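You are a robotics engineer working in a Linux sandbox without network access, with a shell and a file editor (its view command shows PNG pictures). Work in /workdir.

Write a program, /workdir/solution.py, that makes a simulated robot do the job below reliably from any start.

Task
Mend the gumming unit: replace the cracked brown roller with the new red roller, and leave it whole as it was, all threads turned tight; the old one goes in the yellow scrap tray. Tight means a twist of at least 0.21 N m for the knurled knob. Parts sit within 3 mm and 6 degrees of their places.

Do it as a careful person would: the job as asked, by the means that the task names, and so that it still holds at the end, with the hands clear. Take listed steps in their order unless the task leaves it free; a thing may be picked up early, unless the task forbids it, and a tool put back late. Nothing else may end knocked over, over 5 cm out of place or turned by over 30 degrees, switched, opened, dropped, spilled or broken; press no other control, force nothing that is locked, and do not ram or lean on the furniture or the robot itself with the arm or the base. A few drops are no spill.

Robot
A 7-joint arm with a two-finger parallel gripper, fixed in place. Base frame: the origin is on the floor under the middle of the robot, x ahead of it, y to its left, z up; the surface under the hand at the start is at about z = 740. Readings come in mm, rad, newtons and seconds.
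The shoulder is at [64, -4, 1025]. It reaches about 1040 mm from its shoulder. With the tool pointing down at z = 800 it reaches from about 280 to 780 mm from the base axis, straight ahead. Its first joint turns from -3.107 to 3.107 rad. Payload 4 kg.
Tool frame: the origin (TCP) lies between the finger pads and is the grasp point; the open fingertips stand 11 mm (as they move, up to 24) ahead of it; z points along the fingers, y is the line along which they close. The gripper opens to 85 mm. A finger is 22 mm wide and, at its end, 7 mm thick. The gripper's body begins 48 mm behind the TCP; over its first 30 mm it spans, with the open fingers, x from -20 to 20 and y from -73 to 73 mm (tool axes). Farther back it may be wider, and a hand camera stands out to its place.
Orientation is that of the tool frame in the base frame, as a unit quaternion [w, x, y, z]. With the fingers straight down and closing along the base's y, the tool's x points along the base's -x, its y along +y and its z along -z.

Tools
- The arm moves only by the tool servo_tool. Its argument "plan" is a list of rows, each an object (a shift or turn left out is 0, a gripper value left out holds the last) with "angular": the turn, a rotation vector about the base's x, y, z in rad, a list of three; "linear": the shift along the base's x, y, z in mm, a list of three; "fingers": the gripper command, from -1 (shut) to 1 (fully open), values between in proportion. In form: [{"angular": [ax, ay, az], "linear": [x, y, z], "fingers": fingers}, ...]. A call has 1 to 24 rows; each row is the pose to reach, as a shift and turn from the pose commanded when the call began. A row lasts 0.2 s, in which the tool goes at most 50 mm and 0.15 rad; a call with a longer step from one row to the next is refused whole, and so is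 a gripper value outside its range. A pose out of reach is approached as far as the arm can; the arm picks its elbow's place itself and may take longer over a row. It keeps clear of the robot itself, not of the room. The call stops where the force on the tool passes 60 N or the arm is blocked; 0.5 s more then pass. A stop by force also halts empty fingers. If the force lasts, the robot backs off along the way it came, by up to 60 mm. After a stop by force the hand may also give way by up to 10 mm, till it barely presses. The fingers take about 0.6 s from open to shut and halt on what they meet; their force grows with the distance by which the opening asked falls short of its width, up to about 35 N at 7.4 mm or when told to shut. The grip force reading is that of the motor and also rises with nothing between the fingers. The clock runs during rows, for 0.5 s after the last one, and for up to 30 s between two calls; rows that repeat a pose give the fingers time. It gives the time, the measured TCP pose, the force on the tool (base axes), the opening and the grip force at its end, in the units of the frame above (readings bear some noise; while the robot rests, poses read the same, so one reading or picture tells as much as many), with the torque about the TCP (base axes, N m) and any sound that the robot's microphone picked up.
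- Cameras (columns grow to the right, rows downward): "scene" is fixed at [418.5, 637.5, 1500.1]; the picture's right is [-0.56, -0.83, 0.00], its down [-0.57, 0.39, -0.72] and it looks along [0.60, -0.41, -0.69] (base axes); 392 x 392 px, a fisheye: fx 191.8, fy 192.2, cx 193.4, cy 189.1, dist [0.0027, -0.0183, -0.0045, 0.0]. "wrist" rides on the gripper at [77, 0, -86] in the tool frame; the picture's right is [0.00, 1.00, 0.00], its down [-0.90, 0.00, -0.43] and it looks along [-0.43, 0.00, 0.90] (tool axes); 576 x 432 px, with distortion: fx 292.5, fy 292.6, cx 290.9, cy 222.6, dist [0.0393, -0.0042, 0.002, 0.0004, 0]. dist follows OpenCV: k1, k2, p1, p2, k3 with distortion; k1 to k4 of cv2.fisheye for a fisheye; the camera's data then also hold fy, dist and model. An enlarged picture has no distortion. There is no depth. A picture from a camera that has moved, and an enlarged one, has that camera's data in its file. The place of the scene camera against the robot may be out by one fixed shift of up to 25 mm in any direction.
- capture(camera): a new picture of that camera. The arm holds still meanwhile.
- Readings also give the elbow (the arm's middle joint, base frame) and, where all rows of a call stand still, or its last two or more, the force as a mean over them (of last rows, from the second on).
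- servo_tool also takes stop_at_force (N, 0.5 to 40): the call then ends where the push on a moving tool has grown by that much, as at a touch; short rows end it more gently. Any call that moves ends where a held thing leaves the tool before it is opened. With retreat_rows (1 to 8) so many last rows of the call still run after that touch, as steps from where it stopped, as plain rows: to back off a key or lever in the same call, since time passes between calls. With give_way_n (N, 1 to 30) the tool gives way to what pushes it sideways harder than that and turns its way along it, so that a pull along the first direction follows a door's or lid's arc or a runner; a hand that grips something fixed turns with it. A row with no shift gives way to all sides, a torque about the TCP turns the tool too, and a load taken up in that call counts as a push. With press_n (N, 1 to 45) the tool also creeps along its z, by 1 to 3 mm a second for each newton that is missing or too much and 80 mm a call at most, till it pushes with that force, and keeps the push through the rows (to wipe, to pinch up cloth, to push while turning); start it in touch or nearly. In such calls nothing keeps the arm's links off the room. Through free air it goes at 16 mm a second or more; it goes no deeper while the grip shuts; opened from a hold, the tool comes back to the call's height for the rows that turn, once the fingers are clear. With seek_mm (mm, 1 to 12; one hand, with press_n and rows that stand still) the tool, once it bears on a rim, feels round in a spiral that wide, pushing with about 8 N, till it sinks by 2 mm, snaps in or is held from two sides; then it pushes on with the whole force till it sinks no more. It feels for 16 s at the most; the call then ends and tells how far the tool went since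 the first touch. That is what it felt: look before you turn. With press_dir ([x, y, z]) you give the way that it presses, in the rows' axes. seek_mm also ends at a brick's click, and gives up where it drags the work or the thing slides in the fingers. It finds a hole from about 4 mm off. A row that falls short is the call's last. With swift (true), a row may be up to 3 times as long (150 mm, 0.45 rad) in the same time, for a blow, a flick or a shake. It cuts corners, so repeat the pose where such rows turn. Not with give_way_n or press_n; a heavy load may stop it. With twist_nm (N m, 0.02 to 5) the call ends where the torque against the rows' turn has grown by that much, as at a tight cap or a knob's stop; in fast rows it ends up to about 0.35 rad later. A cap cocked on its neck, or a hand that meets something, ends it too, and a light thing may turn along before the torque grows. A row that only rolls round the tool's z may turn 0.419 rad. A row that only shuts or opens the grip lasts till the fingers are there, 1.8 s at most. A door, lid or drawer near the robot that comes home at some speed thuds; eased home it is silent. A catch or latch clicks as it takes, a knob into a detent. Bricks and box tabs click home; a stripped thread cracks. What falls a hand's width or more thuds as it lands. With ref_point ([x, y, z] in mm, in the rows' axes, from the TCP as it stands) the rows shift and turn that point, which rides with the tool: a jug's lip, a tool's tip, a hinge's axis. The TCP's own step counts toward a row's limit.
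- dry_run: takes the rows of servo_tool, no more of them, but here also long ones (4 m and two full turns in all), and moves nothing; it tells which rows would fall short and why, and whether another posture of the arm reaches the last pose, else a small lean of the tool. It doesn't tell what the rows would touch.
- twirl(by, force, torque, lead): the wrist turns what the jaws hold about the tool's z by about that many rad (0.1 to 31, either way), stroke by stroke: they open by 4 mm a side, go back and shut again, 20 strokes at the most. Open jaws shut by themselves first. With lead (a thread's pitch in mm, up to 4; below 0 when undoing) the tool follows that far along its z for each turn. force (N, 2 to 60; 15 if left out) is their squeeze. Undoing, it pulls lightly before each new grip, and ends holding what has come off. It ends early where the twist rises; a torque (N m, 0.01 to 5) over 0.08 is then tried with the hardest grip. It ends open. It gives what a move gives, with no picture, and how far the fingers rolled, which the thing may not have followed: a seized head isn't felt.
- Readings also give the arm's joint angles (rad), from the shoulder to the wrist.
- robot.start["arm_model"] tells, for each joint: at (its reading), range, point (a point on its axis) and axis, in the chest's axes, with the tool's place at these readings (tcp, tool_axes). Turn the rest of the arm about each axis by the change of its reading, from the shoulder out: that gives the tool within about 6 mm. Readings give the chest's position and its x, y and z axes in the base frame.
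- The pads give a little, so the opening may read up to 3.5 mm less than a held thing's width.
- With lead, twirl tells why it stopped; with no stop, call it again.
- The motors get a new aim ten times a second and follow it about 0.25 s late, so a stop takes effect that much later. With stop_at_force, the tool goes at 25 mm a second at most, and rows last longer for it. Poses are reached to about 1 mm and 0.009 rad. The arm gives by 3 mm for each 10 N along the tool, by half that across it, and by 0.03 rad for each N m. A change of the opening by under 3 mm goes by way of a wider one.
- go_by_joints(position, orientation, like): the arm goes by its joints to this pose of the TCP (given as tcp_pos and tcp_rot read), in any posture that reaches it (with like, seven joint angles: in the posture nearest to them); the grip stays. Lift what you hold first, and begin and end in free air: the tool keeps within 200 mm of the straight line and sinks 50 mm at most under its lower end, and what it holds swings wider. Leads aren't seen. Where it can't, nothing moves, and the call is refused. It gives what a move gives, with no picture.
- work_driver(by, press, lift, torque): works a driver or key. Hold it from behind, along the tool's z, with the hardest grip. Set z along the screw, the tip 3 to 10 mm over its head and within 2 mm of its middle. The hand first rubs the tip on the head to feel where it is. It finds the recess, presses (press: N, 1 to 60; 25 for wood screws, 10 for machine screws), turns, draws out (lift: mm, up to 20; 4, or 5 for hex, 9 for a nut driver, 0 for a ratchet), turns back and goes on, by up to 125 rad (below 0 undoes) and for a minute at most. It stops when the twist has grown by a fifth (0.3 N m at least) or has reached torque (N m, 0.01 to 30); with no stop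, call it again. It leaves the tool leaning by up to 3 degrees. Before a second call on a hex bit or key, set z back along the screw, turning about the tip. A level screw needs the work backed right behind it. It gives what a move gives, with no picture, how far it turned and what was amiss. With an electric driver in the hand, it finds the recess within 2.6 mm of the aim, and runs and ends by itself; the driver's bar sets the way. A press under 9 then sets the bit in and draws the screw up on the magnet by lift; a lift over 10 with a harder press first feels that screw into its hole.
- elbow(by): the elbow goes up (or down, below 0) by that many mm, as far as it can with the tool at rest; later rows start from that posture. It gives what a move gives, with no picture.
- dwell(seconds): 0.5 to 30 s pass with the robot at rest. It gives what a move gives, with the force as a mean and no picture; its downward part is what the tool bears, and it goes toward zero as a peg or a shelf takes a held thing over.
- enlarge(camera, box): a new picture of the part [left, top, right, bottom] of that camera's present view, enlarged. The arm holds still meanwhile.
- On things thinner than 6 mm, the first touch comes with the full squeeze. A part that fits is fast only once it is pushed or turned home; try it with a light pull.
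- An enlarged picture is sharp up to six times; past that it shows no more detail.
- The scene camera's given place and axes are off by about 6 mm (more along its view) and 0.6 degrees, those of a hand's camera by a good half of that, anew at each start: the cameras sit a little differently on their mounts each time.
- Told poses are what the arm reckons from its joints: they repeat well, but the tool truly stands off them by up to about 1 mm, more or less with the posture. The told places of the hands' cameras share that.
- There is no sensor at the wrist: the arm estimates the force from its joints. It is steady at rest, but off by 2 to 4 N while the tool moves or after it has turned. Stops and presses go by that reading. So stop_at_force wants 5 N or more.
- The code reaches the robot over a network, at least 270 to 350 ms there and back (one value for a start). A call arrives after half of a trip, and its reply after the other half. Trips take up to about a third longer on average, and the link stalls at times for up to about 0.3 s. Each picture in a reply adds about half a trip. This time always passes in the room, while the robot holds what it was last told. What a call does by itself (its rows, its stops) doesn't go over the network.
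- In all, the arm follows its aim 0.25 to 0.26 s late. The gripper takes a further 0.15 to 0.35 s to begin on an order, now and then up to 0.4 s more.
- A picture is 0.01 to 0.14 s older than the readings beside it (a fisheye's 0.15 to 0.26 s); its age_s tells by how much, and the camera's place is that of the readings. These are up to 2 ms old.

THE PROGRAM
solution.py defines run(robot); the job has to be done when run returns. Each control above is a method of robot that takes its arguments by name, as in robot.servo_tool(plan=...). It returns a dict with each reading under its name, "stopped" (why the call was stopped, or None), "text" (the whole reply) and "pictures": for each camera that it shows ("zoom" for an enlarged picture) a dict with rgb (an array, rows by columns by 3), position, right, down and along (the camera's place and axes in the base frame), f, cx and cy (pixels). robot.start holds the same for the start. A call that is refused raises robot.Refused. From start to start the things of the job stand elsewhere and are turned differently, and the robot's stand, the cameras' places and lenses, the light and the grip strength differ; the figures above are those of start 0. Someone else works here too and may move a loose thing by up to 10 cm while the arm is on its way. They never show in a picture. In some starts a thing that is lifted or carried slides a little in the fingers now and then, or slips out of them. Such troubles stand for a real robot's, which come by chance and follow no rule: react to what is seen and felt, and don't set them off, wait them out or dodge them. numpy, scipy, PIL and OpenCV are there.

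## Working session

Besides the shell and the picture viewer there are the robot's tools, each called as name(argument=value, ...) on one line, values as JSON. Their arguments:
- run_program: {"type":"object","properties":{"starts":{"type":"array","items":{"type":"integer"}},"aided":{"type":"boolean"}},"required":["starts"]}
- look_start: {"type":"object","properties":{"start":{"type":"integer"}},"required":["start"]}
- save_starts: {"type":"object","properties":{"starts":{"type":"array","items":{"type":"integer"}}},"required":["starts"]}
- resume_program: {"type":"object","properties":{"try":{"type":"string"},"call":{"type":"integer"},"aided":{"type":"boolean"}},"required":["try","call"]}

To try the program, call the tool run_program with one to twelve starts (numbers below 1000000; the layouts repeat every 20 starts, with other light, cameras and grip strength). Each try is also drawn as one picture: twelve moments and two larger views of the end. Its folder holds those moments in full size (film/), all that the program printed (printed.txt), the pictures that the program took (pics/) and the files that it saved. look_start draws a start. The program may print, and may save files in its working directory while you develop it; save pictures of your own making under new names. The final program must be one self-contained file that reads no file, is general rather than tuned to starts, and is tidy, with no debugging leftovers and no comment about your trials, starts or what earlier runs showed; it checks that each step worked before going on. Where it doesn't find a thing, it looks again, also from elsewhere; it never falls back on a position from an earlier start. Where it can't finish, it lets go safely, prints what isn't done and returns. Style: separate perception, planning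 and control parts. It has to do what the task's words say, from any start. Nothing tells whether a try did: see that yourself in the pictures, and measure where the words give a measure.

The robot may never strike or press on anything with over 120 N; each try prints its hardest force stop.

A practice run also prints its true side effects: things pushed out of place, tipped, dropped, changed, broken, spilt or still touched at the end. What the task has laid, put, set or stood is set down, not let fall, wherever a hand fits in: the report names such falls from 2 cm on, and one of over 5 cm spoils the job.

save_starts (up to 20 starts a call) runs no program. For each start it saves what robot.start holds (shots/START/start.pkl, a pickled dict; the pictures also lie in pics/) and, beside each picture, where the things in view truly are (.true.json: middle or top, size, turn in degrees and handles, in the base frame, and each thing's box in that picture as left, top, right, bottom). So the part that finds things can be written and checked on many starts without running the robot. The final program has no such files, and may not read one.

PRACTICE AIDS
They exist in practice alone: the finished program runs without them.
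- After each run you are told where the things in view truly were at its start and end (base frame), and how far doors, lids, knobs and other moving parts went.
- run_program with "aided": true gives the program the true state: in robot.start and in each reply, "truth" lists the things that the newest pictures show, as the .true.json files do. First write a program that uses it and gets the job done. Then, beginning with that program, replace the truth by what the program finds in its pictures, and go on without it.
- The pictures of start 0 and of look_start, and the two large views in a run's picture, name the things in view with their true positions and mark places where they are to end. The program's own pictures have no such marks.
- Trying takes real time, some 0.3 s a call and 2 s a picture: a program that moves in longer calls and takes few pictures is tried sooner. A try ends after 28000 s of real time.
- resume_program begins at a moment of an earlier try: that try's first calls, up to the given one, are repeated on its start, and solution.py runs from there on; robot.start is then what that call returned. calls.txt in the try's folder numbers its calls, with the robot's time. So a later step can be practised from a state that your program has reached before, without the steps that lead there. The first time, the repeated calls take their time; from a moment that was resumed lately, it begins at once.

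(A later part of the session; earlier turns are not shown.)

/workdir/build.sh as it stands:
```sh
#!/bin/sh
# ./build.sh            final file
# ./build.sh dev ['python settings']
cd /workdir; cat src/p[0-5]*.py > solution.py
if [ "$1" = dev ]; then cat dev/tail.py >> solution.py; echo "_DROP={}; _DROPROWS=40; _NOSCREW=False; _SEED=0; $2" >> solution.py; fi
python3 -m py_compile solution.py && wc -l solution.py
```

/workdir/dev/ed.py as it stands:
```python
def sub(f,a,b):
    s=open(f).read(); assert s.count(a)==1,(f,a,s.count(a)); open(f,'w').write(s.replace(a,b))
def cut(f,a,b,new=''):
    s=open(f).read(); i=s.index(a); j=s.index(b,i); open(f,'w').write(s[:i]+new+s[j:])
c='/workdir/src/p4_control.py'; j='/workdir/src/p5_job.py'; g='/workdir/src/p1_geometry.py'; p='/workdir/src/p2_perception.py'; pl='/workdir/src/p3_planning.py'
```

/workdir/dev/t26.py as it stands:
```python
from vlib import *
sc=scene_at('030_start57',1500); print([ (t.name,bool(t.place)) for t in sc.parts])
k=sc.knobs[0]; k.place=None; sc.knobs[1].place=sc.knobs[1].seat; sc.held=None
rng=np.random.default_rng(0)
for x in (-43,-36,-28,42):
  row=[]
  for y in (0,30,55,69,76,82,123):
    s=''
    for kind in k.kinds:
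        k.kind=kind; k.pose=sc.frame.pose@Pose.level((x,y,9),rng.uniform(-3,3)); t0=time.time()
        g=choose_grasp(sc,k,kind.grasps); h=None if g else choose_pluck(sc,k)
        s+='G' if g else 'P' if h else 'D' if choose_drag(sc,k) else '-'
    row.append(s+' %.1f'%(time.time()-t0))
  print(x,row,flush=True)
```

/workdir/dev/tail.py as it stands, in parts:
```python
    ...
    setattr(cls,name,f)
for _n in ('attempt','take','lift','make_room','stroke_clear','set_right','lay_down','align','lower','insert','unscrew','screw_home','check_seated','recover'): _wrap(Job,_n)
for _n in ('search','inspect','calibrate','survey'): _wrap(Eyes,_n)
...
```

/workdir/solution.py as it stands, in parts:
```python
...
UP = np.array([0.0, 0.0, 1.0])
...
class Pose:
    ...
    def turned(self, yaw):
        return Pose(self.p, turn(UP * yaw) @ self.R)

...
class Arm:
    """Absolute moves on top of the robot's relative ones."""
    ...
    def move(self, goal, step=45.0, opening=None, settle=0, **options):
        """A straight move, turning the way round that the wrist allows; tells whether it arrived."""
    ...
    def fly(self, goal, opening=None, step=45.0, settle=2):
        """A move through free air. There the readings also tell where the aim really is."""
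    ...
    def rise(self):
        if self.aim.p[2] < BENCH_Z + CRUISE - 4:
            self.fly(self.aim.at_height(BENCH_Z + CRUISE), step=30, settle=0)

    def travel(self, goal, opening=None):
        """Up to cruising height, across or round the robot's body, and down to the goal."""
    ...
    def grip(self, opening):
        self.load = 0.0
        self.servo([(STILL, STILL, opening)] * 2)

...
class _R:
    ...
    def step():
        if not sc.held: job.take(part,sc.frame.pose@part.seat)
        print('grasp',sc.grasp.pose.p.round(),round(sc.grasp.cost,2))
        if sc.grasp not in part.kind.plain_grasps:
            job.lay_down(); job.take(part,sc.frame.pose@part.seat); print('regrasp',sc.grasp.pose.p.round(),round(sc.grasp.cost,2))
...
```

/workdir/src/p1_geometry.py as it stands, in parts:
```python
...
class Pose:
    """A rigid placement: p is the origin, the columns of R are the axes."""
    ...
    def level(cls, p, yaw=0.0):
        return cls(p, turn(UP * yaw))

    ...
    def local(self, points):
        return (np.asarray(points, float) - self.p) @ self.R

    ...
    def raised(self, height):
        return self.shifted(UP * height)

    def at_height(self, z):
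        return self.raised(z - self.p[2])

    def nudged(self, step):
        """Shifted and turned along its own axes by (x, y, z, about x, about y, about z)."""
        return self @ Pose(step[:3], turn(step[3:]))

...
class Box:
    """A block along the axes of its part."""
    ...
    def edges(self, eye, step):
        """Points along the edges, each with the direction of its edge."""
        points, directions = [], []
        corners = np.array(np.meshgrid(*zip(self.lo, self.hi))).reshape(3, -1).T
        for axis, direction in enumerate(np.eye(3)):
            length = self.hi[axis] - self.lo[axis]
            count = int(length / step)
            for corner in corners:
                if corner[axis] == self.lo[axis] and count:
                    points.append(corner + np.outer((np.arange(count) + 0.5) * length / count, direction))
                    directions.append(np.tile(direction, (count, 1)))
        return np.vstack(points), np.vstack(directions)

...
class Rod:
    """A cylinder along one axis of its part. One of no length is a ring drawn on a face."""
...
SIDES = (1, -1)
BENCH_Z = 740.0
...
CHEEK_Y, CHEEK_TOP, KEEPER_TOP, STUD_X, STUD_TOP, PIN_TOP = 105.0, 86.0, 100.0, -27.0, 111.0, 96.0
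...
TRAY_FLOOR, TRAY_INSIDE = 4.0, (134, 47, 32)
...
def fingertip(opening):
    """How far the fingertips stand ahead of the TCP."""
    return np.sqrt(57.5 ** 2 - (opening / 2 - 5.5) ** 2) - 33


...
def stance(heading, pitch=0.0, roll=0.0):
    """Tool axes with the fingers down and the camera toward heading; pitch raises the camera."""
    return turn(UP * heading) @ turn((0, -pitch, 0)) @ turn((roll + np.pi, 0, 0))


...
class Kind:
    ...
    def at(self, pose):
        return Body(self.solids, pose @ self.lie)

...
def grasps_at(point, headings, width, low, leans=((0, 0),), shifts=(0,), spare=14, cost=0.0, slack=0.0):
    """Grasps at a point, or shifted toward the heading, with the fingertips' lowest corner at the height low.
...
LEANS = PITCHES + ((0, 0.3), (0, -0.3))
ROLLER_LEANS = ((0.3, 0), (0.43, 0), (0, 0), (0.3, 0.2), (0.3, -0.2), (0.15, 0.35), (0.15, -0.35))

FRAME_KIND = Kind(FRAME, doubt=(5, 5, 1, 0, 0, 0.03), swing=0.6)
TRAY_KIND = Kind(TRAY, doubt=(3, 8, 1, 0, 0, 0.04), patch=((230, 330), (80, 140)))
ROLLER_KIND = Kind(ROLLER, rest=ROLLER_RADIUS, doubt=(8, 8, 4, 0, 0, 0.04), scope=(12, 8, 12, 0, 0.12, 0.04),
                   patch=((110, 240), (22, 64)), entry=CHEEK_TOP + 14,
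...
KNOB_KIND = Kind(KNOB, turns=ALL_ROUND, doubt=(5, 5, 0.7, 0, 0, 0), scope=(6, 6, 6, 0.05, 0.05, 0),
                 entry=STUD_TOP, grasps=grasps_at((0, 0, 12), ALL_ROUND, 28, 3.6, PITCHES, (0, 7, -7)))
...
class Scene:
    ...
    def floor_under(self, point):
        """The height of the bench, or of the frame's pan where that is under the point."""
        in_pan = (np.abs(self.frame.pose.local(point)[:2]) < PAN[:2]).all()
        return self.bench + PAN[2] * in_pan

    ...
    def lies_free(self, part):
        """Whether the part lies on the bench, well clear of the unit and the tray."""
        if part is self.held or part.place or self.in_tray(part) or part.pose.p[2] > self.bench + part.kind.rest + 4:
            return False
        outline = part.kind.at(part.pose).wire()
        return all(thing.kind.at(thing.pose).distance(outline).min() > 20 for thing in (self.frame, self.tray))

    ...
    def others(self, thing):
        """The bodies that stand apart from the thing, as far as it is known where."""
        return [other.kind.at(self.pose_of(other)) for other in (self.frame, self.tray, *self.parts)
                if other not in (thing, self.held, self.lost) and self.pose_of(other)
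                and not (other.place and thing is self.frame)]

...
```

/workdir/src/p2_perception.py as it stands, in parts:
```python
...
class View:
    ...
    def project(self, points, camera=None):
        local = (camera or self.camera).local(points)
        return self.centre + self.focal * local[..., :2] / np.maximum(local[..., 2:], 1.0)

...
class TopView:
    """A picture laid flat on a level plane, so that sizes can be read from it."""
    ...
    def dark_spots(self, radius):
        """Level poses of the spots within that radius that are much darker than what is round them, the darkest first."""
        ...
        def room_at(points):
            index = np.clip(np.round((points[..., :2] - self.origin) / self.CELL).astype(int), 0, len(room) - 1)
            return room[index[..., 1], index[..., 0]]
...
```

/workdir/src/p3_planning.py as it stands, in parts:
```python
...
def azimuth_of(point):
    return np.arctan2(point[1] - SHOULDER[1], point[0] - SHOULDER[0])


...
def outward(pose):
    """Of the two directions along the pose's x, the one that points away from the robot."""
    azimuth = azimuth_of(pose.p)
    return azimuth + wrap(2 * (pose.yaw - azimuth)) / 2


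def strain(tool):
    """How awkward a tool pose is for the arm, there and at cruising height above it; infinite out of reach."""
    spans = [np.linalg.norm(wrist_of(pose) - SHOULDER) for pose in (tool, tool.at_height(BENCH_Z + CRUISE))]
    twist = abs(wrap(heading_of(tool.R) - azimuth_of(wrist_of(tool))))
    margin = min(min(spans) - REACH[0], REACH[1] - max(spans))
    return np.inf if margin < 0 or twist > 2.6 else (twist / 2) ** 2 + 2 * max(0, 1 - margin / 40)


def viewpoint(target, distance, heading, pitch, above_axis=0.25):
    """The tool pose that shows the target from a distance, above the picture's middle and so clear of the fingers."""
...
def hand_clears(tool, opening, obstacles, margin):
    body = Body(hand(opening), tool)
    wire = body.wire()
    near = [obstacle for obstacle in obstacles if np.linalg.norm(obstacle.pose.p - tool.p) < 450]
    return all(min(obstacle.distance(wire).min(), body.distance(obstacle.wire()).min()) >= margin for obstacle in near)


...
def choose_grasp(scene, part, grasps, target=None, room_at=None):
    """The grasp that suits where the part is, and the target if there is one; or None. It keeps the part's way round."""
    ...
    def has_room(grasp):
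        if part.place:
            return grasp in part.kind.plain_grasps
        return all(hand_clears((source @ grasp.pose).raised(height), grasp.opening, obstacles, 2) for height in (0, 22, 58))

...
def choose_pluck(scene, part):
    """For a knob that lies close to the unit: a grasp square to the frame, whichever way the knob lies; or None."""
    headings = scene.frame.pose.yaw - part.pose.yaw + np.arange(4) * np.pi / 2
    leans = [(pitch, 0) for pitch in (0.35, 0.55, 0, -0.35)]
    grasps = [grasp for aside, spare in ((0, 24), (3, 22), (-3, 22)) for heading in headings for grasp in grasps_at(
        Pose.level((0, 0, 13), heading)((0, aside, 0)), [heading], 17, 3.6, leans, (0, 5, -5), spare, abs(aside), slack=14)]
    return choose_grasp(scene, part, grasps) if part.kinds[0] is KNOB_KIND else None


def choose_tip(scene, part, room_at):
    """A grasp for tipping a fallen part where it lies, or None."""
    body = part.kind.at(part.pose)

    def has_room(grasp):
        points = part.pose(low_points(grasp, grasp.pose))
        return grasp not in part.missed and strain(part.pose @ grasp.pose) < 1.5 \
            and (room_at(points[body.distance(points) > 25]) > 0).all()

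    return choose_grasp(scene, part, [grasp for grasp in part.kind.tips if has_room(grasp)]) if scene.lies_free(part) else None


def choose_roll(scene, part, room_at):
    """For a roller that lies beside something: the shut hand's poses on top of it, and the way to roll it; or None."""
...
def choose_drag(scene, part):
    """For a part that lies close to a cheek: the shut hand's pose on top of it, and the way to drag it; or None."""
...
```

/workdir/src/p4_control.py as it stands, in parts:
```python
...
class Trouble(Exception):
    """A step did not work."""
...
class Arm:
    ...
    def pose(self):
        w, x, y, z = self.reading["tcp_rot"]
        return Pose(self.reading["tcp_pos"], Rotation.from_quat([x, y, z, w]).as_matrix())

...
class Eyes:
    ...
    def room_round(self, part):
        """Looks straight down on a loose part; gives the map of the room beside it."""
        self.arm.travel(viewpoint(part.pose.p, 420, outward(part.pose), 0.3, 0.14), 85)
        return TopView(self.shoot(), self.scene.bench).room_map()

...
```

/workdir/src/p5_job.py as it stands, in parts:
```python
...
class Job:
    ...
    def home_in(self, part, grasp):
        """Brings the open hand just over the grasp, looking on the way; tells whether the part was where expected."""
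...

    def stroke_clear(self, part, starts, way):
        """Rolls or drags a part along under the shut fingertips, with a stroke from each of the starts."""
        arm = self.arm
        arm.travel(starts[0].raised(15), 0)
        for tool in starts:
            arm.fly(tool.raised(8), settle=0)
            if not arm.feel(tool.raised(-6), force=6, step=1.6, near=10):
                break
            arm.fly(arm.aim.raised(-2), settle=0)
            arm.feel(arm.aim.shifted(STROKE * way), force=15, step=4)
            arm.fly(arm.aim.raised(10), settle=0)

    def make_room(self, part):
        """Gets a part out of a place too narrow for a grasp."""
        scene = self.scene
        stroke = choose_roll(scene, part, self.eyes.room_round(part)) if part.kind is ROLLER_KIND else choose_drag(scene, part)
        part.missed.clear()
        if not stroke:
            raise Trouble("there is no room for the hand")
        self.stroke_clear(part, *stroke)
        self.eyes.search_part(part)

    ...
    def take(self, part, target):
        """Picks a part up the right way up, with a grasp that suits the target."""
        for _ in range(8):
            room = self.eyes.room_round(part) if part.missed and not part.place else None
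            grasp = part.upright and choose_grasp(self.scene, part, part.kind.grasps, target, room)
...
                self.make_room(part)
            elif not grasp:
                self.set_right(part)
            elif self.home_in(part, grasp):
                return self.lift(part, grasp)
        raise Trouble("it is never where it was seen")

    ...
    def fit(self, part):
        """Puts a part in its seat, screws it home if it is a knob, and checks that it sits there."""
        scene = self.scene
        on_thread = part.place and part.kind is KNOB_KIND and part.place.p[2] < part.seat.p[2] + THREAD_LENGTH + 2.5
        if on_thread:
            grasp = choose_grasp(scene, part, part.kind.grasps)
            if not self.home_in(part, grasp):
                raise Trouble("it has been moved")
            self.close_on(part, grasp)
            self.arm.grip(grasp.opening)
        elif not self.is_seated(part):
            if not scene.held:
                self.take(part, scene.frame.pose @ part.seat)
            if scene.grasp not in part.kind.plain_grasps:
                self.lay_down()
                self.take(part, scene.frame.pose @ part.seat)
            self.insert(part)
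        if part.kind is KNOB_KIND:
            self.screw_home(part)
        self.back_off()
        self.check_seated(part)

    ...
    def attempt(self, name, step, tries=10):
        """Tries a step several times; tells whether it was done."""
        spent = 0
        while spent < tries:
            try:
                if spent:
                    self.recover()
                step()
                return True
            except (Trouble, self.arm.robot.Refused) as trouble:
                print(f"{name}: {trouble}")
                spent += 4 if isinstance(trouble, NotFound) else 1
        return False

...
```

```bash
cd /workdir; ./build.sh; awk 'length>120{print FILENAME":"FNR": "length}' src/*.py | wc -l; awk 'length>120{print FILENAME":"FNR":"$0}' src/*.py; python3 - <<'E'
import ast,re,collections
s=open('/workdir/solution.py').read(); t=ast.parse(s)
names=collections.Counter(re.findall(r'[A-Za-z_]\w*',s))
defs=set()
for n in ast.walk(t):
    if isinstance(n,(ast.FunctionDef,ast.ClassDef)): defs.add(n.name)
    if isinstance(n,ast.Name) and isinstance(n.ctx,ast.Store): defs.add(n.id)
    if isinstance(n,ast.Attribute) and isinstance(n.ctx,ast.Store): defs.add(n.attr)
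    if isinstance(n,ast.alias): defs.add((n.asname or n.name))
    if isinstance(n,ast.arg): defs.add(n.arg)
print([d for d in defs if names[d]<2])
for f in ast.walk(t):
    if isinstance(f,ast.FunctionDef):
        st={n.id for n in ast.walk(f) if isinstance(n,ast.Name) and isinstance(n.ctx,ast.Store)}|{a.arg for a in f.args.args}
        ld={n.id for n in ast.walk(f) if isinstance(n,ast.Name) and isinstance(n.ctx,ast.Load)}
        u=st-ld-{'_','self','cls'}
        if u: print(f.name,u)
E
```

```text
1733 solution.py
18
src/p1_geometry.py:186:    [Rod(2, z, z, r, (side * STUD_X, 0, 0)) for side in SIDES for z, r in ((0, 4.2), (0.8, 3.4), (13.2, 3.4), (14, 4.2))]
src/p1_geometry.py:305:                   grasps=grasps_at((0, 0, 0), ALONG, 36, -14.4, ROLLER_LEANS, (4, 39, -31, 62, -56, 81, -75), spare=18))
src/p2_perception.py:93:        """Level poses of the spots within that radius that are much darker than what is round them, the darkest first."""
src/p2_perception.py:99:        return [Pose([*(self.origin + top[::-1] * self.CELL), self.z]) for top in tops[np.argsort(-depth[tuple(tops.T)])]]
src/p2_perception.py:146:            moved = self.view.project(pivot.nudged(step[:6])(pivot.local(self.points)), self.view.camera.nudged(step[6:]))
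src/p2_perception.py:331:            guesses += [(scene.tray.pose @ Pose((0, y, TRAY_FLOOR + kind.rest)), (20, 14, 3, 0, 0, 0.1)) for y in (-22, 0, 22)]
src/p2_perception.py:362:        spots = [spot.at_height(scene.floor_under(spot.p)) for spot in TopView(view, scene.bench + 15, screens).dark_spots(22)]
src/p3_planning.py:75:    return [viewpoint(point, 400 - 0.6 * (point[2] - BENCH_Z), azimuth_of(point) + side * 1.1, 0.0, 0.05) for side in SIDES]
src/p3_planning.py:106:    """The grasp that suits where the part is, and the target if there is one; or None. It keeps the part's way round."""
src/p3_planning.py:119:        return all(hand_clears((source @ grasp.pose).raised(height), grasp.opening, obstacles, 2) for height in (0, 22, 58))
src/p3_planning.py:129:        Pose.level((0, 0, 13), heading)((0, aside, 0)), [heading], 17, 3.6, leans, (0, 5, -5), spare, abs(aside), slack=14)]
src/p3_planning.py:142:    return choose_grasp(scene, part, [grasp for grasp in part.kind.tips if has_room(grasp)]) if scene.lies_free(part) else None
src/p3_planning.py:169:        tool = Pose(top + 5 * way, stance(outward(frame), pitch)).nudged((11 * np.sign(pitch), 0, -fingertip(0), 0, 0, 0))
src/p3_planning.py:186:    taken = scene.others(part) + [other.kind.at(other.spot) for other in scene.parts if other.spot and other is not part]
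src/p3_planning.py:192:        return strain(pose @ tool) < 1.5 and room_at(pose(low)).min() > 6 and hand_clears(pose @ tool, opening, taken, 12)
src/p4_control.py:53:        plan = [{"linear": [float(v) for v in shift], "angular": [float(v) for v in angle]} for shift, angle, _ in steps]
src/p5_job.py:89:        stroke = choose_roll(scene, part, self.eyes.room_round(part)) if part.kind is ROLLER_KIND else choose_drag(scene, part)
src/p5_job.py:99:        grasp = choose_tip(scene, part, room) or choose_grasp(scene, part, part.kind.grasps) or choose_pluck(scene, part)
['__matmul__', '__call__', 'run']
edges {'eye'}
stroke_clear {'part'}
```

```bash
cd /workdir && cat > /tmp/e.py <<'E'
exec(open('/workdir/dev/ed.py').read())
sub(g,'''KEEPER = [Box((-40, -7.85, 0), (40, 7.85, 14))] + \\
    [Rod(2, z, z, r, (side * STUD_X, 0, 0)) for side in SIDES for z, r in ((0, 4.2), (0.8, 3.4), (13.2, 3.4), (14, 4.2))]
''','''KEEPER = [Box((-40, -7.85, 0), (40, 7.85, 14))] + \\
    [Rod(2, z, z, r, (x, 0, 0)) for x in (STUD_X, -STUD_X) for z, r in ((0, 4.2), (0.8, 3.4), (13.2, 3.4), (14, 4.2))]
''')
sub(g,'ROLLER_LEANS, (4, 39, -31, 62, -56, 81, -75), spare=18))','ROLLER_LEANS, ROLLER_SHIFTS, spare=18))')
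sub(g,'''(0.15, 0.35), (0.15, -0.35))
''','''(0.15, 0.35), (0.15, -0.35))
ROLLER_SHIFTS = (4, 39, -31, 62, -56, 81, -75)
''')
sub(g,'''        """Points along the edges, each with the direction of its edge."""''','''        """Points along the edges, each with the direction of its edge; they are the same from any eye."""''')
sub(p,'''"""Level poses of the spots within that radius that are much darker than what is round them, the darkest first."""''','''"""Level poses of the spots, smaller than the radius, that are much darker than their ground; darkest first."""''')
sub(p,'''        return [Pose([*(self.origin + top[::-1] * self.CELL), self.z]) for top in tops[np.argsort(-depth[tuple(tops.T)])]]
''','''        tops = tops[np.argsort(-depth[tuple(tops.T)])]
        return [Pose([*(self.origin + top[::-1] * self.CELL), self.z]) for top in tops]
''')
sub(p,'''            moved = self.view.project(pivot.nudged(step[:6])(pivot.local(self.points)), self.view.camera.nudged(step[6:]))
''','''            points = pivot.nudged(step[:6])(pivot.local(self.points))
            moved = self.view.project(points, self.view.camera.nudged(step[6:]))
''')
sub(p,'''            guesses += [(scene.tray.pose @ Pose((0, y, TRAY_FLOOR + kind.rest)), (20, 14, 3, 0, 0, 0.1)) for y in (-22, 0, 22)]
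''','''            places = [Pose((0, y, TRAY_FLOOR + kind.rest)) for y in (-22, 0, 22)]
            guesses += [(scene.tray.pose @ place, (20, 14, 3, 0, 0, 0.1)) for place in places]
''')
sub(p,'''        spots = [spot.at_height(scene.floor_under(spot.p)) for spot in TopView(view, scene.bench + 15, screens).dark_spots(22)]
''','''        spots = TopView(view, scene.bench + 15, screens).dark_spots(22)
        spots = [spot.at_height(scene.floor_under(spot.p)) for spot in spots]
''')
sub(pl,'''    return [viewpoint(point, 400 - 0.6 * (point[2] - BENCH_Z), azimuth_of(point) + side * 1.1, 0.0, 0.05) for side in SIDES]
''','''    distance = 400 - 0.6 * (point[2] - BENCH_Z)
    return [viewpoint(point, distance, azimuth_of(point) + side * 1.1, 0.0, 0.05) for side in SIDES]
''')
sub(pl,'''"""The grasp that suits where the part is, and the target if there is one; or None. It keeps the part's way round."""''','''"""The grasp that suits where the part is and the target, if any, and keeps the part's way round; or None."""''')
sub(pl,'''        return all(hand_clears((source @ grasp.pose).raised(height), grasp.opening, obstacles, 2) for height in (0, 22, 58))
''','''        way_down = ((source @ grasp.pose).raised(height) for height in (0, 22, 58))
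        return all(hand_clears(tool, grasp.opening, obstacles, 2) for tool in way_down)
''')
cut(pl,'''    headings = scene.frame.pose.yaw''','def choose_tip','''    if part.kinds[0] is not KNOB_KIND:
        return None
    headings = scene.frame.pose.yaw - part.pose.yaw + np.arange(4) * np.pi / 2
    leans, grasps = [(pitch, 0) for pitch in (0.35, 0.55, 0, -0.35)], []
    for heading, (aside, spare) in product(headings, ((0, 24), (3, 22), (-3, 22))):
        point = Pose.level((0, 0, 13), heading)((0, aside, 0))
        grasps += grasps_at(point, [heading], 17, 3.6, leans, (0, 5, -5), spare, cost=abs(aside), slack=14)
    return choose_grasp(scene, part, grasps)


''')
sub(pl,'''    return choose_grasp(scene, part, [grasp for grasp in part.kind.tips if has_room(grasp)]) if scene.lies_free(part) else None
''','''    return choose_grasp(scene, part, filter(has_room, part.kind.tips)) if scene.lies_free(part) else None
''')
sub(pl,'''        tool = Pose(top + 5 * way, stance(outward(frame), pitch)).nudged((11 * np.sign(pitch), 0, -fingertip(0), 0, 0, 0))
''','''        corner = Pose(top + 5 * way, stance(outward(frame), pitch))
        tool = corner @ Pose((11 * np.sign(pitch), 0, -fingertip(0)))
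''')
sub(pl,'''    taken = scene.others(part) + [other.kind.at(other.spot) for other in scene.parts if other.spot and other is not part]
''','''    kept_free = [other.kind.at(other.spot) for other in scene.parts if other.spot and other is not part]
    taken = scene.others(part) + kept_free
''')
sub(pl,'''        return strain(pose @ tool) < 1.5 and room_at(pose(low)).min() > 6 and hand_clears(pose @ tool, opening, taken, 12)
''','''        tool = pose @ tool
        return strain(tool) < 1.5 and room_at(pose(low)).min() > 6 and hand_clears(tool, opening, taken, 12)
''')
sub(c,'''        plan = [{"linear": [float(v) for v in shift], "angular": [float(v) for v in angle]} for shift, angle, _ in steps]
''','''        plan = [{"linear": shift.tolist(), "angular": angle.tolist()} for shift, angle, _ in steps]
''')
sub(j,'''        scene = self.scene
        stroke = choose_roll(scene, part, self.eyes.room_round(part)) if part.kind is ROLLER_KIND else choose_drag(scene, part)
''','''        if part.kind is ROLLER_KIND:
            stroke = choose_roll(self.scene, part, self.eyes.room_round(part))
        else:
            stroke = choose_drag(self.scene, part)
''')
sub(j,'self.stroke_clear(part, *stroke)','self.stroke(*stroke)')
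sub(j,'def stroke_clear(self, part, starts, way):','def stroke(self, starts, way):')
sub('/workdir/dev/tail.py',"'stroke_clear'","'stroke'")
sub(j,'''        grasp = choose_tip(scene, part, room) or choose_grasp(scene, part, part.kind.grasps) or choose_pluck(scene, part)
''','''        grasp = choose_tip(scene, part, room) or choose_grasp(scene, part, part.kind.grasps) \\
            or choose_pluck(scene, part)
''')
sub(j,'''            if part.kind is ROLLER_KIND and not part.place and (not grasp or len(part.missed) > 3):
''','''            if part.place and not grasp:
                raise Trouble("it is out of reach")
            if part.kind is ROLLER_KIND and not part.place and (not grasp or len(part.missed) > 3):
''')
sub(j,'''            grasp = choose_grasp(scene, part, part.kind.grasps)
            if not self.home_in(part, grasp):
''','''            grasp = choose_grasp(scene, part, part.kind.grasps)
            if not grasp or not self.home_in(part, grasp):
''')
sub(j,'except (Trouble, self.arm.robot.Refused) as trouble:','except (Trouble, ValueError, self.arm.robot.Refused) as trouble:')
E
python3 /tmp/e.py; ./build.sh; awk 'length>120{print FILENAME":"FNR":"$0}' src/*.py; cd dev; timeout 500 python3 t26.py; sed -n '/def make_room/,/def align/p' ../src/p5_job.py
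```

```text
1751 solution.py
[('brown roller', False), ('red roller', True), ('blue roller', True), ('left keeper', True), ('right keeper', True), ('left knob', False), ('right knob', True)]
-43 ['GPPP 0.6', 'PPPP 0.6', 'PPPG 0.3', 'DDDD 1.6', 'DDDD 1.5', 'DDDD 1.4', 'GPPP 0.6']
-36 ['PPPG 0.2', 'GPGP 0.6', 'PPPP 0.6', 'DDDD 1.3', 'D-DD 1.4', 'D-DD 1.0', '---- 1.0']
-28 ['PPPP 0.5', 'PPPP 0.4', '---- 1.0', '---- 1.1', '---- 1.0', '---- 1.0', 'PPPP 0.7']
42 ['PPPP 0.6', '-D-- 1.0', '---- 1.0', '---- 1.0', '---- 1.2', '---- 1.0', 'PPPP 0.4']
    def make_room(self, part):
        """Gets a part out of a place too narrow for a grasp."""
        if part.kind is ROLLER_KIND:
            stroke = choose_roll(self.scene, part, self.eyes.room_round(part))
        else:
            stroke = choose_drag(self.scene, part)
        part.missed.clear()
        if not stroke:
            raise Trouble("there is no room for the hand")
        self.stroke(*stroke)
        self.eyes.search_part(part)

    def set_right(self, part):
        """Tips a fallen part toward upright, or first takes it where there is room for that."""
        scene, room = self.scene, self.eyes.survey()
        grasp = choose_tip(scene, part, room) or choose_grasp(scene, part, part.kind.grasps) \
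            or choose_pluck(scene, part)
        if not grasp:
            return self.make_room(part)
        spot = choose_spot(scene, part, room, [grasp])
        if not spot:
            raise Trouble("there is no room to set it upright")
        if self.home_in(part, grasp):
            self.lift(part, grasp)
            self.set_down(part, None, spot)

    def take(self, part, target):
        """Picks a part up the right way up, with a grasp that suits the target."""
        for _ in range(8):
            room = self.eyes.room_round(part) if part.missed and not part.place else None
            grasp = part.upright and choose_grasp(self.scene, part, part.kind.grasps, target, room)
            if part.place and not grasp:
                raise Trouble("it is out of reach")
            if part.kind is ROLLER_KIND and not part.place and (not grasp or len(part.missed) > 3):
                self.make_room(part)
            elif not grasp:
                self.set_right(part)
            elif self.home_in(part, grasp):
                return self.lift(part, grasp)
        raise Trouble("it is never where it was seen")

    # ---- setting down

    def align(self, part, base, place):
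```

run_program(starts=[100,101,102,103,104,105,106,107,108,109])

```text
start 100: the program ran to its end; ended at 1569 s after 437 calls; force stops 0; side effects: none; picture: runs/036_start100/film.png
truly, at the start (base frame, mm): red roller middle [413.0, -92.0, 758.0], turned -79.0 degrees; blue roller middle [580.0, -40.0, 814.0], turned -90.0 degrees; bearing keeper middle [580.0, 65.0, 833.0], turned -90.0 degrees; bearing keeper middle [580.0, -145.0, 833.0], turned -90.0 degrees; knurled knob middle [553.0, 65.0, 849.0], turned -90.0 degrees; knurled knob middle [553.0, -145.0, 849.0], turned -90.0 degrees; cracked brown roller middle [580.0, -40.0, 778.0], turned -90.0 degrees; scrap top [640.0, 300.0, 744.0], turned -90.0 degrees; roller frame middle [580.0, -40.0, 796.0], turned -90.0 degrees
truly, at the end (base frame, mm): red roller middle [580.0, -41.0, 778.0], turned -90.0 degrees; blue roller middle [580.0, -39.0, 814.0], turned -90.0 degrees; bearing keeper middle [580.0, 65.0, 833.0], turned -90.0 degrees; bearing keeper middle [580.0, -145.0, 833.0], turned -90.0 degrees; knurled knob middle [553.0, 65.0, 849.0], turned 45.0 degrees; knurled knob middle [553.0, -145.0, 849.0], turned -129.0 degrees; cracked brown roller middle [642.0, 300.0, 762.0], turned 180.0 degrees; scrap top [640.0, 300.0, 744.0], turned -90.0 degrees; yellow scrap tray middle [640.0, 300.0, 755.0], turned -90.0 degrees; roller frame middle [580.0, -40.0, 796.0], turned -90.0 degrees
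The unit is mended.

start 101: the program ran to its end; ended at 1587 s after 443 calls; force stops 0; side effects: none; picture: runs/036_start101/film.png
truly, at the start (base frame, mm): red roller middle [638.0, -426.0, 767.0], turned 12.0 degrees; blue roller middle [680.0, -90.0, 814.0], turned -90.0 degrees; bearing keeper middle [680.0, 15.0, 833.0], turned -90.0 degrees; bearing keeper middle [680.0, -195.0, 833.0], turned -90.0 degrees; knurled knob middle [653.0, 15.0, 849.0], turned -90.0 degrees; cracked brown roller middle [680.0, -90.0, 778.0], turned -90.0 degrees; scrap top [740.0, 250.0, 744.0], turned -90.0 degrees
truly, at the end (base frame, mm): red roller middle [680.0, -90.0, 778.0], turned 90.0 degrees; blue roller middle [680.0, -91.0, 814.0], turned -90.0 degrees; bearing keeper middle [680.0, 15.0, 833.0], turned -90.0 degrees; bearing keeper middle [680.0, -195.0, 833.0], turned -90.0 degrees; knurled knob middle [653.0, 15.0, 849.0], turned -102.0 degrees; cracked brown roller middle [742.0, 250.0, 762.0], turned 0.0 degrees; scrap top [741.0, 251.0, 744.0], turned -90.0 degrees; yellow scrap tray middle [741.0, 251.0, 755.0], turned -90.0 degrees; roller frame middle [680.0, -90.0, 796.0], turned -90.0 degrees
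take off the left knob: it slipped out of the fingers
take off the right keeper: it slipped out of the fingers
fit the left knob: it slipped out of the fingers
The unit is mended.

start 102: the program ran to its end; ended at 1404 s after 335 calls; force stops 0; side effects: none; picture: runs/036_start102/film.png
truly, at the start (base frame, mm): red roller middle [677.0, 312.0, 764.0], turned -60.0 degrees; blue roller middle [474.0, 488.0, 814.0], turned -45.0 degrees; bearing keeper middle [400.0, 562.0, 833.0], turned -45.0 degrees; bearing keeper middle [548.0, 414.0, 833.0], turned -45.0 degrees; knurled knob middle [380.0, 543.0, 849.0], turned -45.0 degrees; knurled knob middle [529.0, 395.0, 849.0], turned -45.0 degrees; cracked brown roller middle [474.0, 488.0, 778.0], turned -45.0 degrees; scrap top [276.0, 771.0, 744.0], turned -45.0 degrees; roller frame middle [474.0, 488.0, 796.0], turned -45.0 degrees; roller cradle middle [700.0, 332.0, 755.0], turned 45.0 degrees
truly, at the end (base frame, mm): red roller middle [474.0, 487.0, 778.0], turned -45.0 degrees; blue roller middle [474.0, 488.0, 814.0], turned -45.0 degrees; bearing keeper middle [399.0, 562.0, 833.0], turned -45.0 degrees; bearing keeper middle [548.0, 413.0, 833.0], turned -45.0 degrees; knurled knob middle [380.0, 543.0, 849.0], turned 90.0 degrees; cracked brown roller middle [274.0, 767.0, 762.0], turned -135.0 degrees; scrap top [275.0, 770.0, 744.0], turned -45.0 degrees; yellow scrap tray middle [275.0, 770.0, 755.0], turned -45.0 degrees; roller frame middle [474.0, 488.0, 796.0], turned -45.0 degrees
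The unit is mended.

start 103: the program ran to its end; ended at 1363 s after 315 calls; force stops 0; side effects: none; picture: runs/036_start103/film.png
truly, at the start (base frame, mm): red roller middle [671.0, -299.0, 764.0], turned -132.0 degrees; blue roller middle [680.0, 10.0, 814.0], turned -90.0 degrees; bearing keeper middle [680.0, 115.0, 833.0], turned -90.0 degrees; bearing keeper middle [680.0, -95.0, 833.0], turned -90.0 degrees; knurled knob middle [653.0, 115.0, 849.0], turned -90.0 degrees; knurled knob middle [653.0, -95.0, 849.0], turned -90.0 degrees; cracked brown roller middle [680.0, 10.0, 778.0], turned -90.0 degrees; scrap top [740.0, 350.0, 744.0], turned -90.0 degrees; roller frame middle [680.0, 10.0, 796.0], turned -90.0 degrees
truly, at the end (base frame, mm): red roller middle [680.0, 10.0, 778.0], turned -90.0 degrees; blue roller middle [680.0, 11.0, 814.0], turned -90.0 degrees; bearing keeper middle [679.0, 115.0, 833.0], turned -90.0 degrees; bearing keeper middle [680.0, -95.0, 833.0], turned -90.0 degrees; knurled knob middle [653.0, 115.0, 849.0], turned 53.0 degrees; cracked brown roller middle [741.0, 350.0, 762.0], turned 0.0 degrees; scrap top [740.0, 350.0, 744.0], turned -90.0 degrees; yellow scrap tray middle [740.0, 350.0, 755.0], turned -90.0 degrees; roller frame middle [680.0, 10.0, 796.0], turned -90.0 degrees
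The unit is mended.

start 104: the program ran to its end; ended at 1419 s after 368 calls; force stops 0; side effects: none; picture: runs/036_start104/film.png
truly, at the start (base frame, mm): red roller middle [643.0, -346.0, 764.0], turned -25.0 degrees; blue roller middle [580.0, -90.0, 814.0], turned -90.0 degrees; bearing keeper middle [580.0, 15.0, 833.0], turned -90.0 degrees; bearing keeper middle [580.0, -195.0, 833.0], turned -90.0 degrees; knurled knob middle [553.0, 15.0, 849.0], turned -90.0 degrees; knurled knob middle [553.0, -195.0, 849.0], turned -90.0 degrees; cracked brown roller middle [580.0, -90.0, 778.0], turned -90.0 degrees; scrap top [640.0, 250.0, 744.0], turned -90.0 degrees
truly, at the end (base frame, mm): red roller middle [581.0, -90.0, 778.0], turned -90.0 degrees; blue roller middle [580.0, -90.0, 814.0], turned -90.0 degrees; bearing keeper middle [581.0, 15.0, 833.0], turned -90.0 degrees; bearing keeper middle [580.0, -195.0, 833.0], turned -90.0 degrees; knurled knob middle [553.0, 15.0, 849.0], turned 29.0 degrees; knurled knob middle [553.0, -195.0, 849.0], turned 74.0 degrees; cracked brown roller middle [640.0, 250.0, 762.0], turned -180.0 degrees; scrap top [641.0, 250.0, 744.0], turned -90.0 degrees; yellow scrap tray middle [641.0, 250.0, 755.0], turned -90.0 degrees; roller frame middle [580.0, -90.0, 796.0], turned -90.0 degrees; roller leaflet middle [893.0, -63.0, 873.0], turned -83.0 degrees
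The unit is mended.

start 105: the program ran to its end; ended at 1534 s after 405 calls; force stops 0; side effects: none; picture: runs/036_start105/film.png
truly, at the start (base frame, mm): red roller middle [155.0, -696.0, 764.0], turned -154.0 degrees; blue roller middle [346.0, -474.0, 814.0], turned -135.0 degrees; bearing keeper middle [421.0, -400.0, 833.0], turned -135.0 degrees; bearing keeper middle [272.0, -548.0, 833.0], turned -135.0 degrees; knurled knob middle [402.0, -381.0, 849.0], turned -135.0 degrees; knurled knob middle [253.0, -529.0, 849.0], turned -135.0 degrees; cracked brown roller middle [346.0, -474.0, 778.0], turned -135.0 degrees; scrap top [629.0, -276.0, 744.0], turned -135.0 degrees; roller frame middle [346.0, -474.0, 796.0], turned -135.0 degrees
truly, at the end (base frame, mm): red roller middle [345.0, -474.0, 778.0], turned -135.0 degrees; blue roller middle [346.0, -474.0, 814.0], turned -135.0 degrees; bearing keeper middle [420.0, -400.0, 833.0], turned -135.0 degrees; bearing keeper middle [272.0, -548.0, 833.0], turned -135.0 degrees; knurled knob middle [401.0, -380.0, 849.0], turned -21.0 degrees; knurled knob middle [253.0, -529.0, 849.0], turned 53.0 degrees; cracked brown roller middle [633.0, -280.0, 762.0], turned -45.0 degrees; scrap top [630.0, -276.0, 744.0], turned -135.0 degrees; yellow scrap tray middle [630.0, -276.0, 755.0], turned -135.0 degrees; roller frame middle [346.0, -474.0, 796.0], turned -135.0 degrees
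take off the blue roller: it slipped out of the fingers
fit the red roller: it slipped out of the fingers
fit the red roller: it has slid in the fingers
The unit is mended.

start 106: the program ran to its end; ended at 1584 s after 427 calls; force stops 0; side effects: none; picture: runs/036_start106/film.png
truly, at the start (base frame, mm): red roller middle [555.0, -181.0, 767.0], turned 13.0 degrees; blue roller middle [580.0, 110.0, 814.0], turned -90.0 degrees; bearing keeper middle [580.0, 215.0, 833.0], turned -90.0 degrees; bearing keeper middle [580.0, 5.0, 833.0], turned -90.0 degrees; knurled knob middle [553.0, 215.0, 849.0], turned -90.0 degrees; knurled knob middle [553.0, 5.0, 849.0], turned -90.0 degrees; cracked brown roller middle [580.0, 110.0, 778.0], turned -90.0 degrees; scrap top [640.0, 450.0, 744.0], turned -90.0 degrees; roller frame middle [580.0, 110.0, 796.0], turned -90.0 degrees; roller cradle middle [548.0, -152.0, 755.0], turned 13.0 degrees
truly, at the end (base frame, mm): red roller middle [579.0, 110.0, 778.0], turned 90.0 degrees; blue roller middle [579.0, 110.0, 814.0], turned -90.0 degrees; bearing keeper middle [580.0, 216.0, 833.0], turned 90.0 degrees; bearing keeper middle [579.0, 6.0, 833.0], turned -90.0 degrees; knurled knob middle [553.0, 215.0, 849.0], turned -178.0 degrees; knurled knob middle [553.0, 5.0, 849.0], turned -128.0 degrees; cracked brown roller middle [639.0, 451.0, 762.0], turned 0.0 degrees; scrap top [640.0, 450.0, 744.0], turned -90.0 degrees; yellow scrap tray middle [640.0, 450.0, 755.0], turned -90.0 degrees; roller frame middle [580.0, 110.0, 796.0], turned -90.0 degrees; roller leaflet middle [836.0, 96.0, 873.0], turned -87.0 degrees
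fit the red roller: it slipped out of the fingers
fit the left keeper: the fingers shut to 0.0 mm, not on the part
fit the left keeper: it slipped out of the fingers
The unit is mended.

start 107: the program ran to its end; ended at 1374 s after 323 calls; force stops 0; side effects: none; picture: runs/036_start107/film.png
truly, at the start (base frame, mm): red roller middle [526.0, -358.0, 764.0], turned -65.0 degrees; blue roller middle [530.0, -90.0, 814.0], turned -90.0 degrees; bearing keeper middle [530.0, 15.0, 833.0], turned -90.0 degrees; bearing keeper middle [530.0, -195.0, 833.0], turned -90.0 degrees; knurled knob middle [503.0, 15.0, 849.0], turned -90.0 degrees; knurled knob middle [503.0, -195.0, 849.0], turned -90.0 degrees; cracked brown roller middle [530.0, -90.0, 778.0], turned -90.0 degrees; scrap top [590.0, 250.0, 744.0], turned -90.0 degrees; roller cradle middle [580.0, -360.0, 755.0], turned 0.0 degrees; punch die middle [480.0, -540.0, 750.0], turned 90.0 degrees; roller frame middle [530.0, -90.0, 796.0], turned -90.0 degrees
truly, at the end (base frame, mm): red roller middle [530.0, -91.0, 778.0], turned -90.0 degrees; blue roller middle [530.0, -91.0, 814.0], turned -90.0 degrees; bearing keeper middle [530.0, 15.0, 833.0], turned -90.0 degrees; bearing keeper middle [530.0, -195.0, 833.0], turned -90.0 degrees; knurled knob middle [503.0, 15.0, 849.0], turned 41.0 degrees; cracked brown roller middle [592.0, 250.0, 762.0], turned 0.0 degrees; scrap top [590.0, 250.0, 744.0], turned -90.0 degrees; yellow scrap tray middle [590.0, 250.0, 755.0], turned -90.0 degrees; roller leaflet middle [834.0, -33.0, 873.0], turned -88.0 degrees; roller frame middle [530.0, -90.0, 796.0], turned -90.0 degrees
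The unit is mended.

start 108: the program ran to its end; ended at 1413 s after 338 calls; force stops 0; side effects: none; picture: runs/036_start108/film.png
truly, at the start (base frame, mm): red roller middle [606.0, -340.0, 764.0], turned 93.0 degrees; blue roller middle [580.0, -40.0, 814.0], turned -90.0 degrees; bearing keeper middle [580.0, 65.0, 833.0], turned -90.0 degrees; bearing keeper middle [580.0, -145.0, 833.0], turned -90.0 degrees; knurled knob middle [553.0, 65.0, 849.0], turned -90.0 degrees; knurled knob middle [553.0, -145.0, 849.0], turned -90.0 degrees; cracked brown roller middle [580.0, -40.0, 778.0], turned -90.0 degrees; scrap top [640.0, 300.0, 744.0], turned -90.0 degrees; roller cradle middle [630.0, -310.0, 755.0], turned 0.0 degrees; punch die middle [530.0, -490.0, 750.0], turned 90.0 degrees; roller frame middle [580.0, -40.0, 796.0], turned -90.0 degrees; spacer middle [610.0, -480.0, 747.0], turned 90.0 degrees; back stop middle [720.0, -430.0, 780.0], turned 90.0 degrees; punch die middle [530.0, -550.0, 750.0], turned 90.0 degrees; spacer middle [610.0, -540.0, 747.0], turned 90.0 degrees
truly, at the end (base frame, mm): red roller middle [580.0, -41.0, 778.0], turned 90.0 degrees; blue roller middle [581.0, -40.0, 814.0], turned -90.0 degrees; bearing keeper middle [580.0, 65.0, 833.0], turned -90.0 degrees; bearing keeper middle [580.0, -145.0, 833.0], turned -90.0 degrees; knurled knob middle [553.0, 65.0, 849.0], turned 47.0 degrees; cracked brown roller middle [641.0, 299.0, 762.0], turned -180.0 degrees; scrap top [640.0, 300.0, 744.0], turned -90.0 degrees; yellow scrap tray middle [640.0, 300.0, 755.0], turned -90.0 degrees; roller leaflet middle [853.0, -14.0, 873.0], turned -86.0 degrees; roller frame middle [580.0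, -40.0, 796.0], turned -90.0 degrees
fit the blue roller: it slipped out of the fingers
The unit is mended.

start 109: the program ran to its end; ended at 1510 s after 404 calls; force stops 0; side effects: none; picture: runs/036_start109/film.png
truly, at the start (base frame, mm): red roller middle [609.0, -268.0, 764.0], turned 78.0 degrees; blue roller middle [630.0, 10.0, 814.0], turned -90.0 degrees; bearing keeper middle [630.0, 115.0, 833.0], turned -90.0 degrees; bearing keeper middle [630.0, -95.0, 833.0], turned -90.0 degrees; knurled knob middle [603.0, 115.0, 849.0], turned -90.0 degrees; knurled knob middle [603.0, -95.0, 849.0], turned -90.0 degrees; cracked brown roller middle [630.0, 10.0, 778.0], turned -90.0 degrees; scrap top [690.0, 350.0, 744.0], turned -90.0 degrees
truly, at the end (base frame, mm): red roller middle [630.0, 10.0, 778.0], turned 90.0 degrees; blue roller middle [630.0, 10.0, 814.0], turned -90.0 degrees; bearing keeper middle [629.0, 115.0, 833.0], turned -90.0 degrees; bearing keeper middle [630.0, -95.0, 833.0], turned -90.0 degrees; knurled knob middle [603.0, 115.0, 849.0], turned 51.0 degrees; cracked brown roller middle [690.0, 349.0, 762.0], turned 0.0 degrees; scrap top [690.0, 350.0, 744.0], turned -90.0 degrees; yellow scrap tray middle [690.0, 350.0, 755.0], turned -90.0 degrees; roller frame middle [630.0, 10.0, 796.0], turned -90.0 degrees; roller leaflet middle [898.0, 49.0, 873.0], turned -84.0 degrees
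fit the red roller: the fingers met something on the way down
The unit is mended.
```

```bash
cd /workdir; cp solution.py dev/final_v1.py; cp -r src dev/src_v5; cat dev/t21.py; tail -32 runs/036_start105/calls.txt | cut -c1-220; ls runs/036_start105 runs/036_start105/film; ls runs/036_start105/pics | tail -4
```

```text
import pickle,re,sys,glob
for r in sys.argv[1:]:
    V=pickle.load(open(f'/workdir/runs/{r}/views.pkl','rb')); L=open(f'/workdir/runs/{r}/log.txt').read().split('\n')
    for i,l in enumerate(L):
        m=re.match(r'\s*([\d.]+) SCREW_HOME (\w+)',l)
        if m:
            t=float(m[1]); before=[v for v in V if v['t']<t][-1]; after=[v for v in V if v['t']>t][0]
            rolled=[]; 
            for x in L[i+1:]:
                if 'CHECK_SEATED' in x: break
                rolled+=re.findall(r'rolled: ([\d.]+)',x)
            K=lambda v:min([k for k in v['truth'] if 'knob' in k['name']],key=lambda k:sum((a-b)**2 for a,b in zip(k['centre'][:2],v['tool'][0][:2])))
            a,b=K(before),K(after); d=(a['yaw']-b['yaw']+180)%360-180
            print(r,m[2],a['centre'],a['yaw'],b['centre'],b['yaw'],'turned 6 turns %+d deg'%d,rolled, 'sum %+.0f deg'%(sum(map(float,rolled))*57.296-2160))
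374 1283.6 s servo_tool
375 1285.4 s servo_tool
376 1287.6 s servo_tool
377 1288.0 s enlarge
378 1289.8 s servo_tool
379 1291.2 s servo_tool
380 1293.7 s servo_tool
381 1295.3 s servo_tool
382 1296.3 s servo_tool
383 1346.7 s twirl
384 1347.8 s servo_tool
385 1407.8 s twirl
386 1408.8 s servo_tool
387 1469.5 s twirl
388 1470.5 s servo_tool
389 1496.4 s twirl
390 1497.4 s servo_tool
391 1509.7 s twirl
392 1511.0 s servo_tool
393 1512.0 s servo_tool
394 1515.4 s servo_tool
395 1515.8 s enlarge
396 1518.9 s servo_tool
397 1519.3 s enlarge
398 1521.3 s servo_tool
399 1521.6 s enlarge
400 1525.8 s servo_tool
401 1526.1 s enlarge
402 1530.7 s servo_tool
403 1531.0 s enlarge
404 1533.1 s servo_tool
405 1534.1 s servo_tool
runs/036_start105:
calls.txt
film
film.png
pics
printed.txt
solution.py

runs/036_start105/film:
00_0s.png
01_23s.png
02_53s.png
03_73s.png
04_274s.png
05_462s.png
06_571s.png
07_704s.png
08_825s.png
09_966s.png
10_1237s.png
11_1534s.png
437_zoom.json
437_zoom.png
439_zoom.json
439_zoom.png
```

View /workdir/runs/036_start105/film.png

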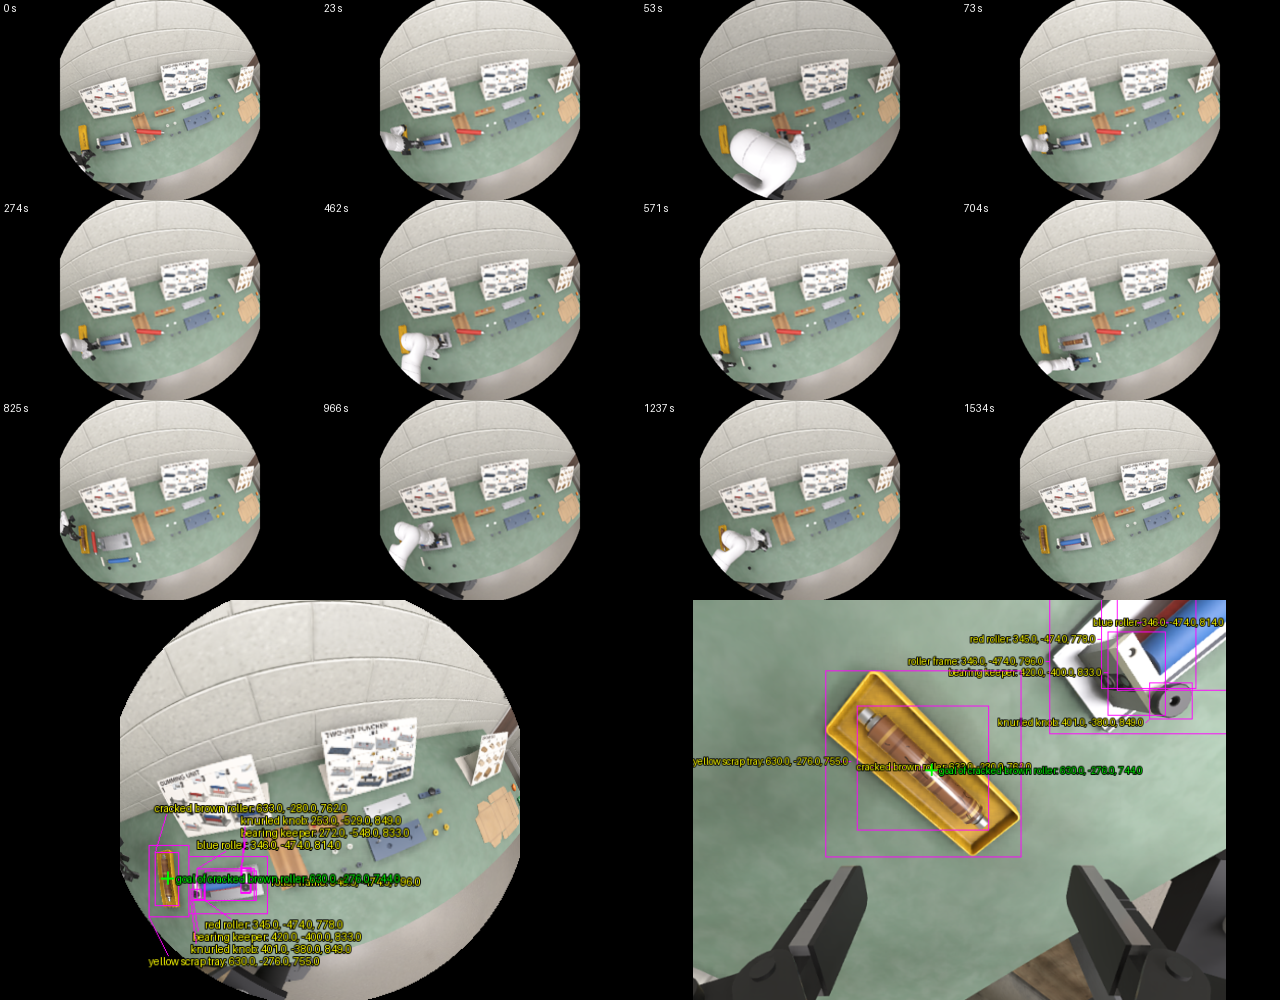

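```bash
cd /workdir; ./build.sh; cat > dev/twist_tail.py <<'E'

def run(robot):
    arm=Arm(robot); seen={}
    def knobs():
        out=[]
        for cam in ('wrist','scene'):
            out+=[t for t in robot.capture(camera=cam).get('truth',[]) if t['name']=='knurled knob']
        return out
    def yaw(c):
        ks=[k for k in knobs() if np.linalg.norm(np.array(k['centre'])-c)<10]
        return ks[0]['yaw'] if ks else None
    cs=[]
    def note():
        for k in knobs():
            if all(np.linalg.norm(np.array(k['centre'])-c)>20 for c in cs): cs.append(np.array(k['centre']))
    note(); arm.travel(viewpoint(cs[0],450,azimuth_of(cs[0]),0.2),85); note()
    for c in cs:
        tool=Pose(c+UP*(KNOB_KIND.grasps[0].pose.p[2]-9),stance(azimuth_of(c)+0.5))
        arm.travel(tool.raised(40),42); y0=yaw(c); arm.fly(tool,step=10)
        def sweep(n,d):
            M=[]
            for _ in range(n):
                arm.move(arm.aim.turned(d),settle=3); M.append(-arm.reading['moment'][2]*np.sign(d))
            return np.round(M,2).tolist()
        free=sweep(4,-0.04); arm.grip(0); load=sweep(8,-0.04); g=arm.reading['grasp_force']; y1=yaw(c)
        arm.grip(42); free2=sweep(4,0.04); arm.grip(0); undo=sweep(8,0.04); y2=yaw(c)
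        print('knob',c,'grip',g,'\n tighten: free',free,'held',load,'knob turned',y0,'->',y1,'\n undo: free',free2,'held',undo,'->',y2)
        arm.grip(42); arm.rise()
E
cat dev/twist_tail.py >> solution.py; for s in 101 104 105 106; do tail -1 runs/036_start$s/calls.txt; done
```

```text
1751 solution.py
443 1586.4 s servo_tool
368 1419.0 s servo_tool
405 1534.1 s servo_tool
427 1583.3 s servo_tool
```

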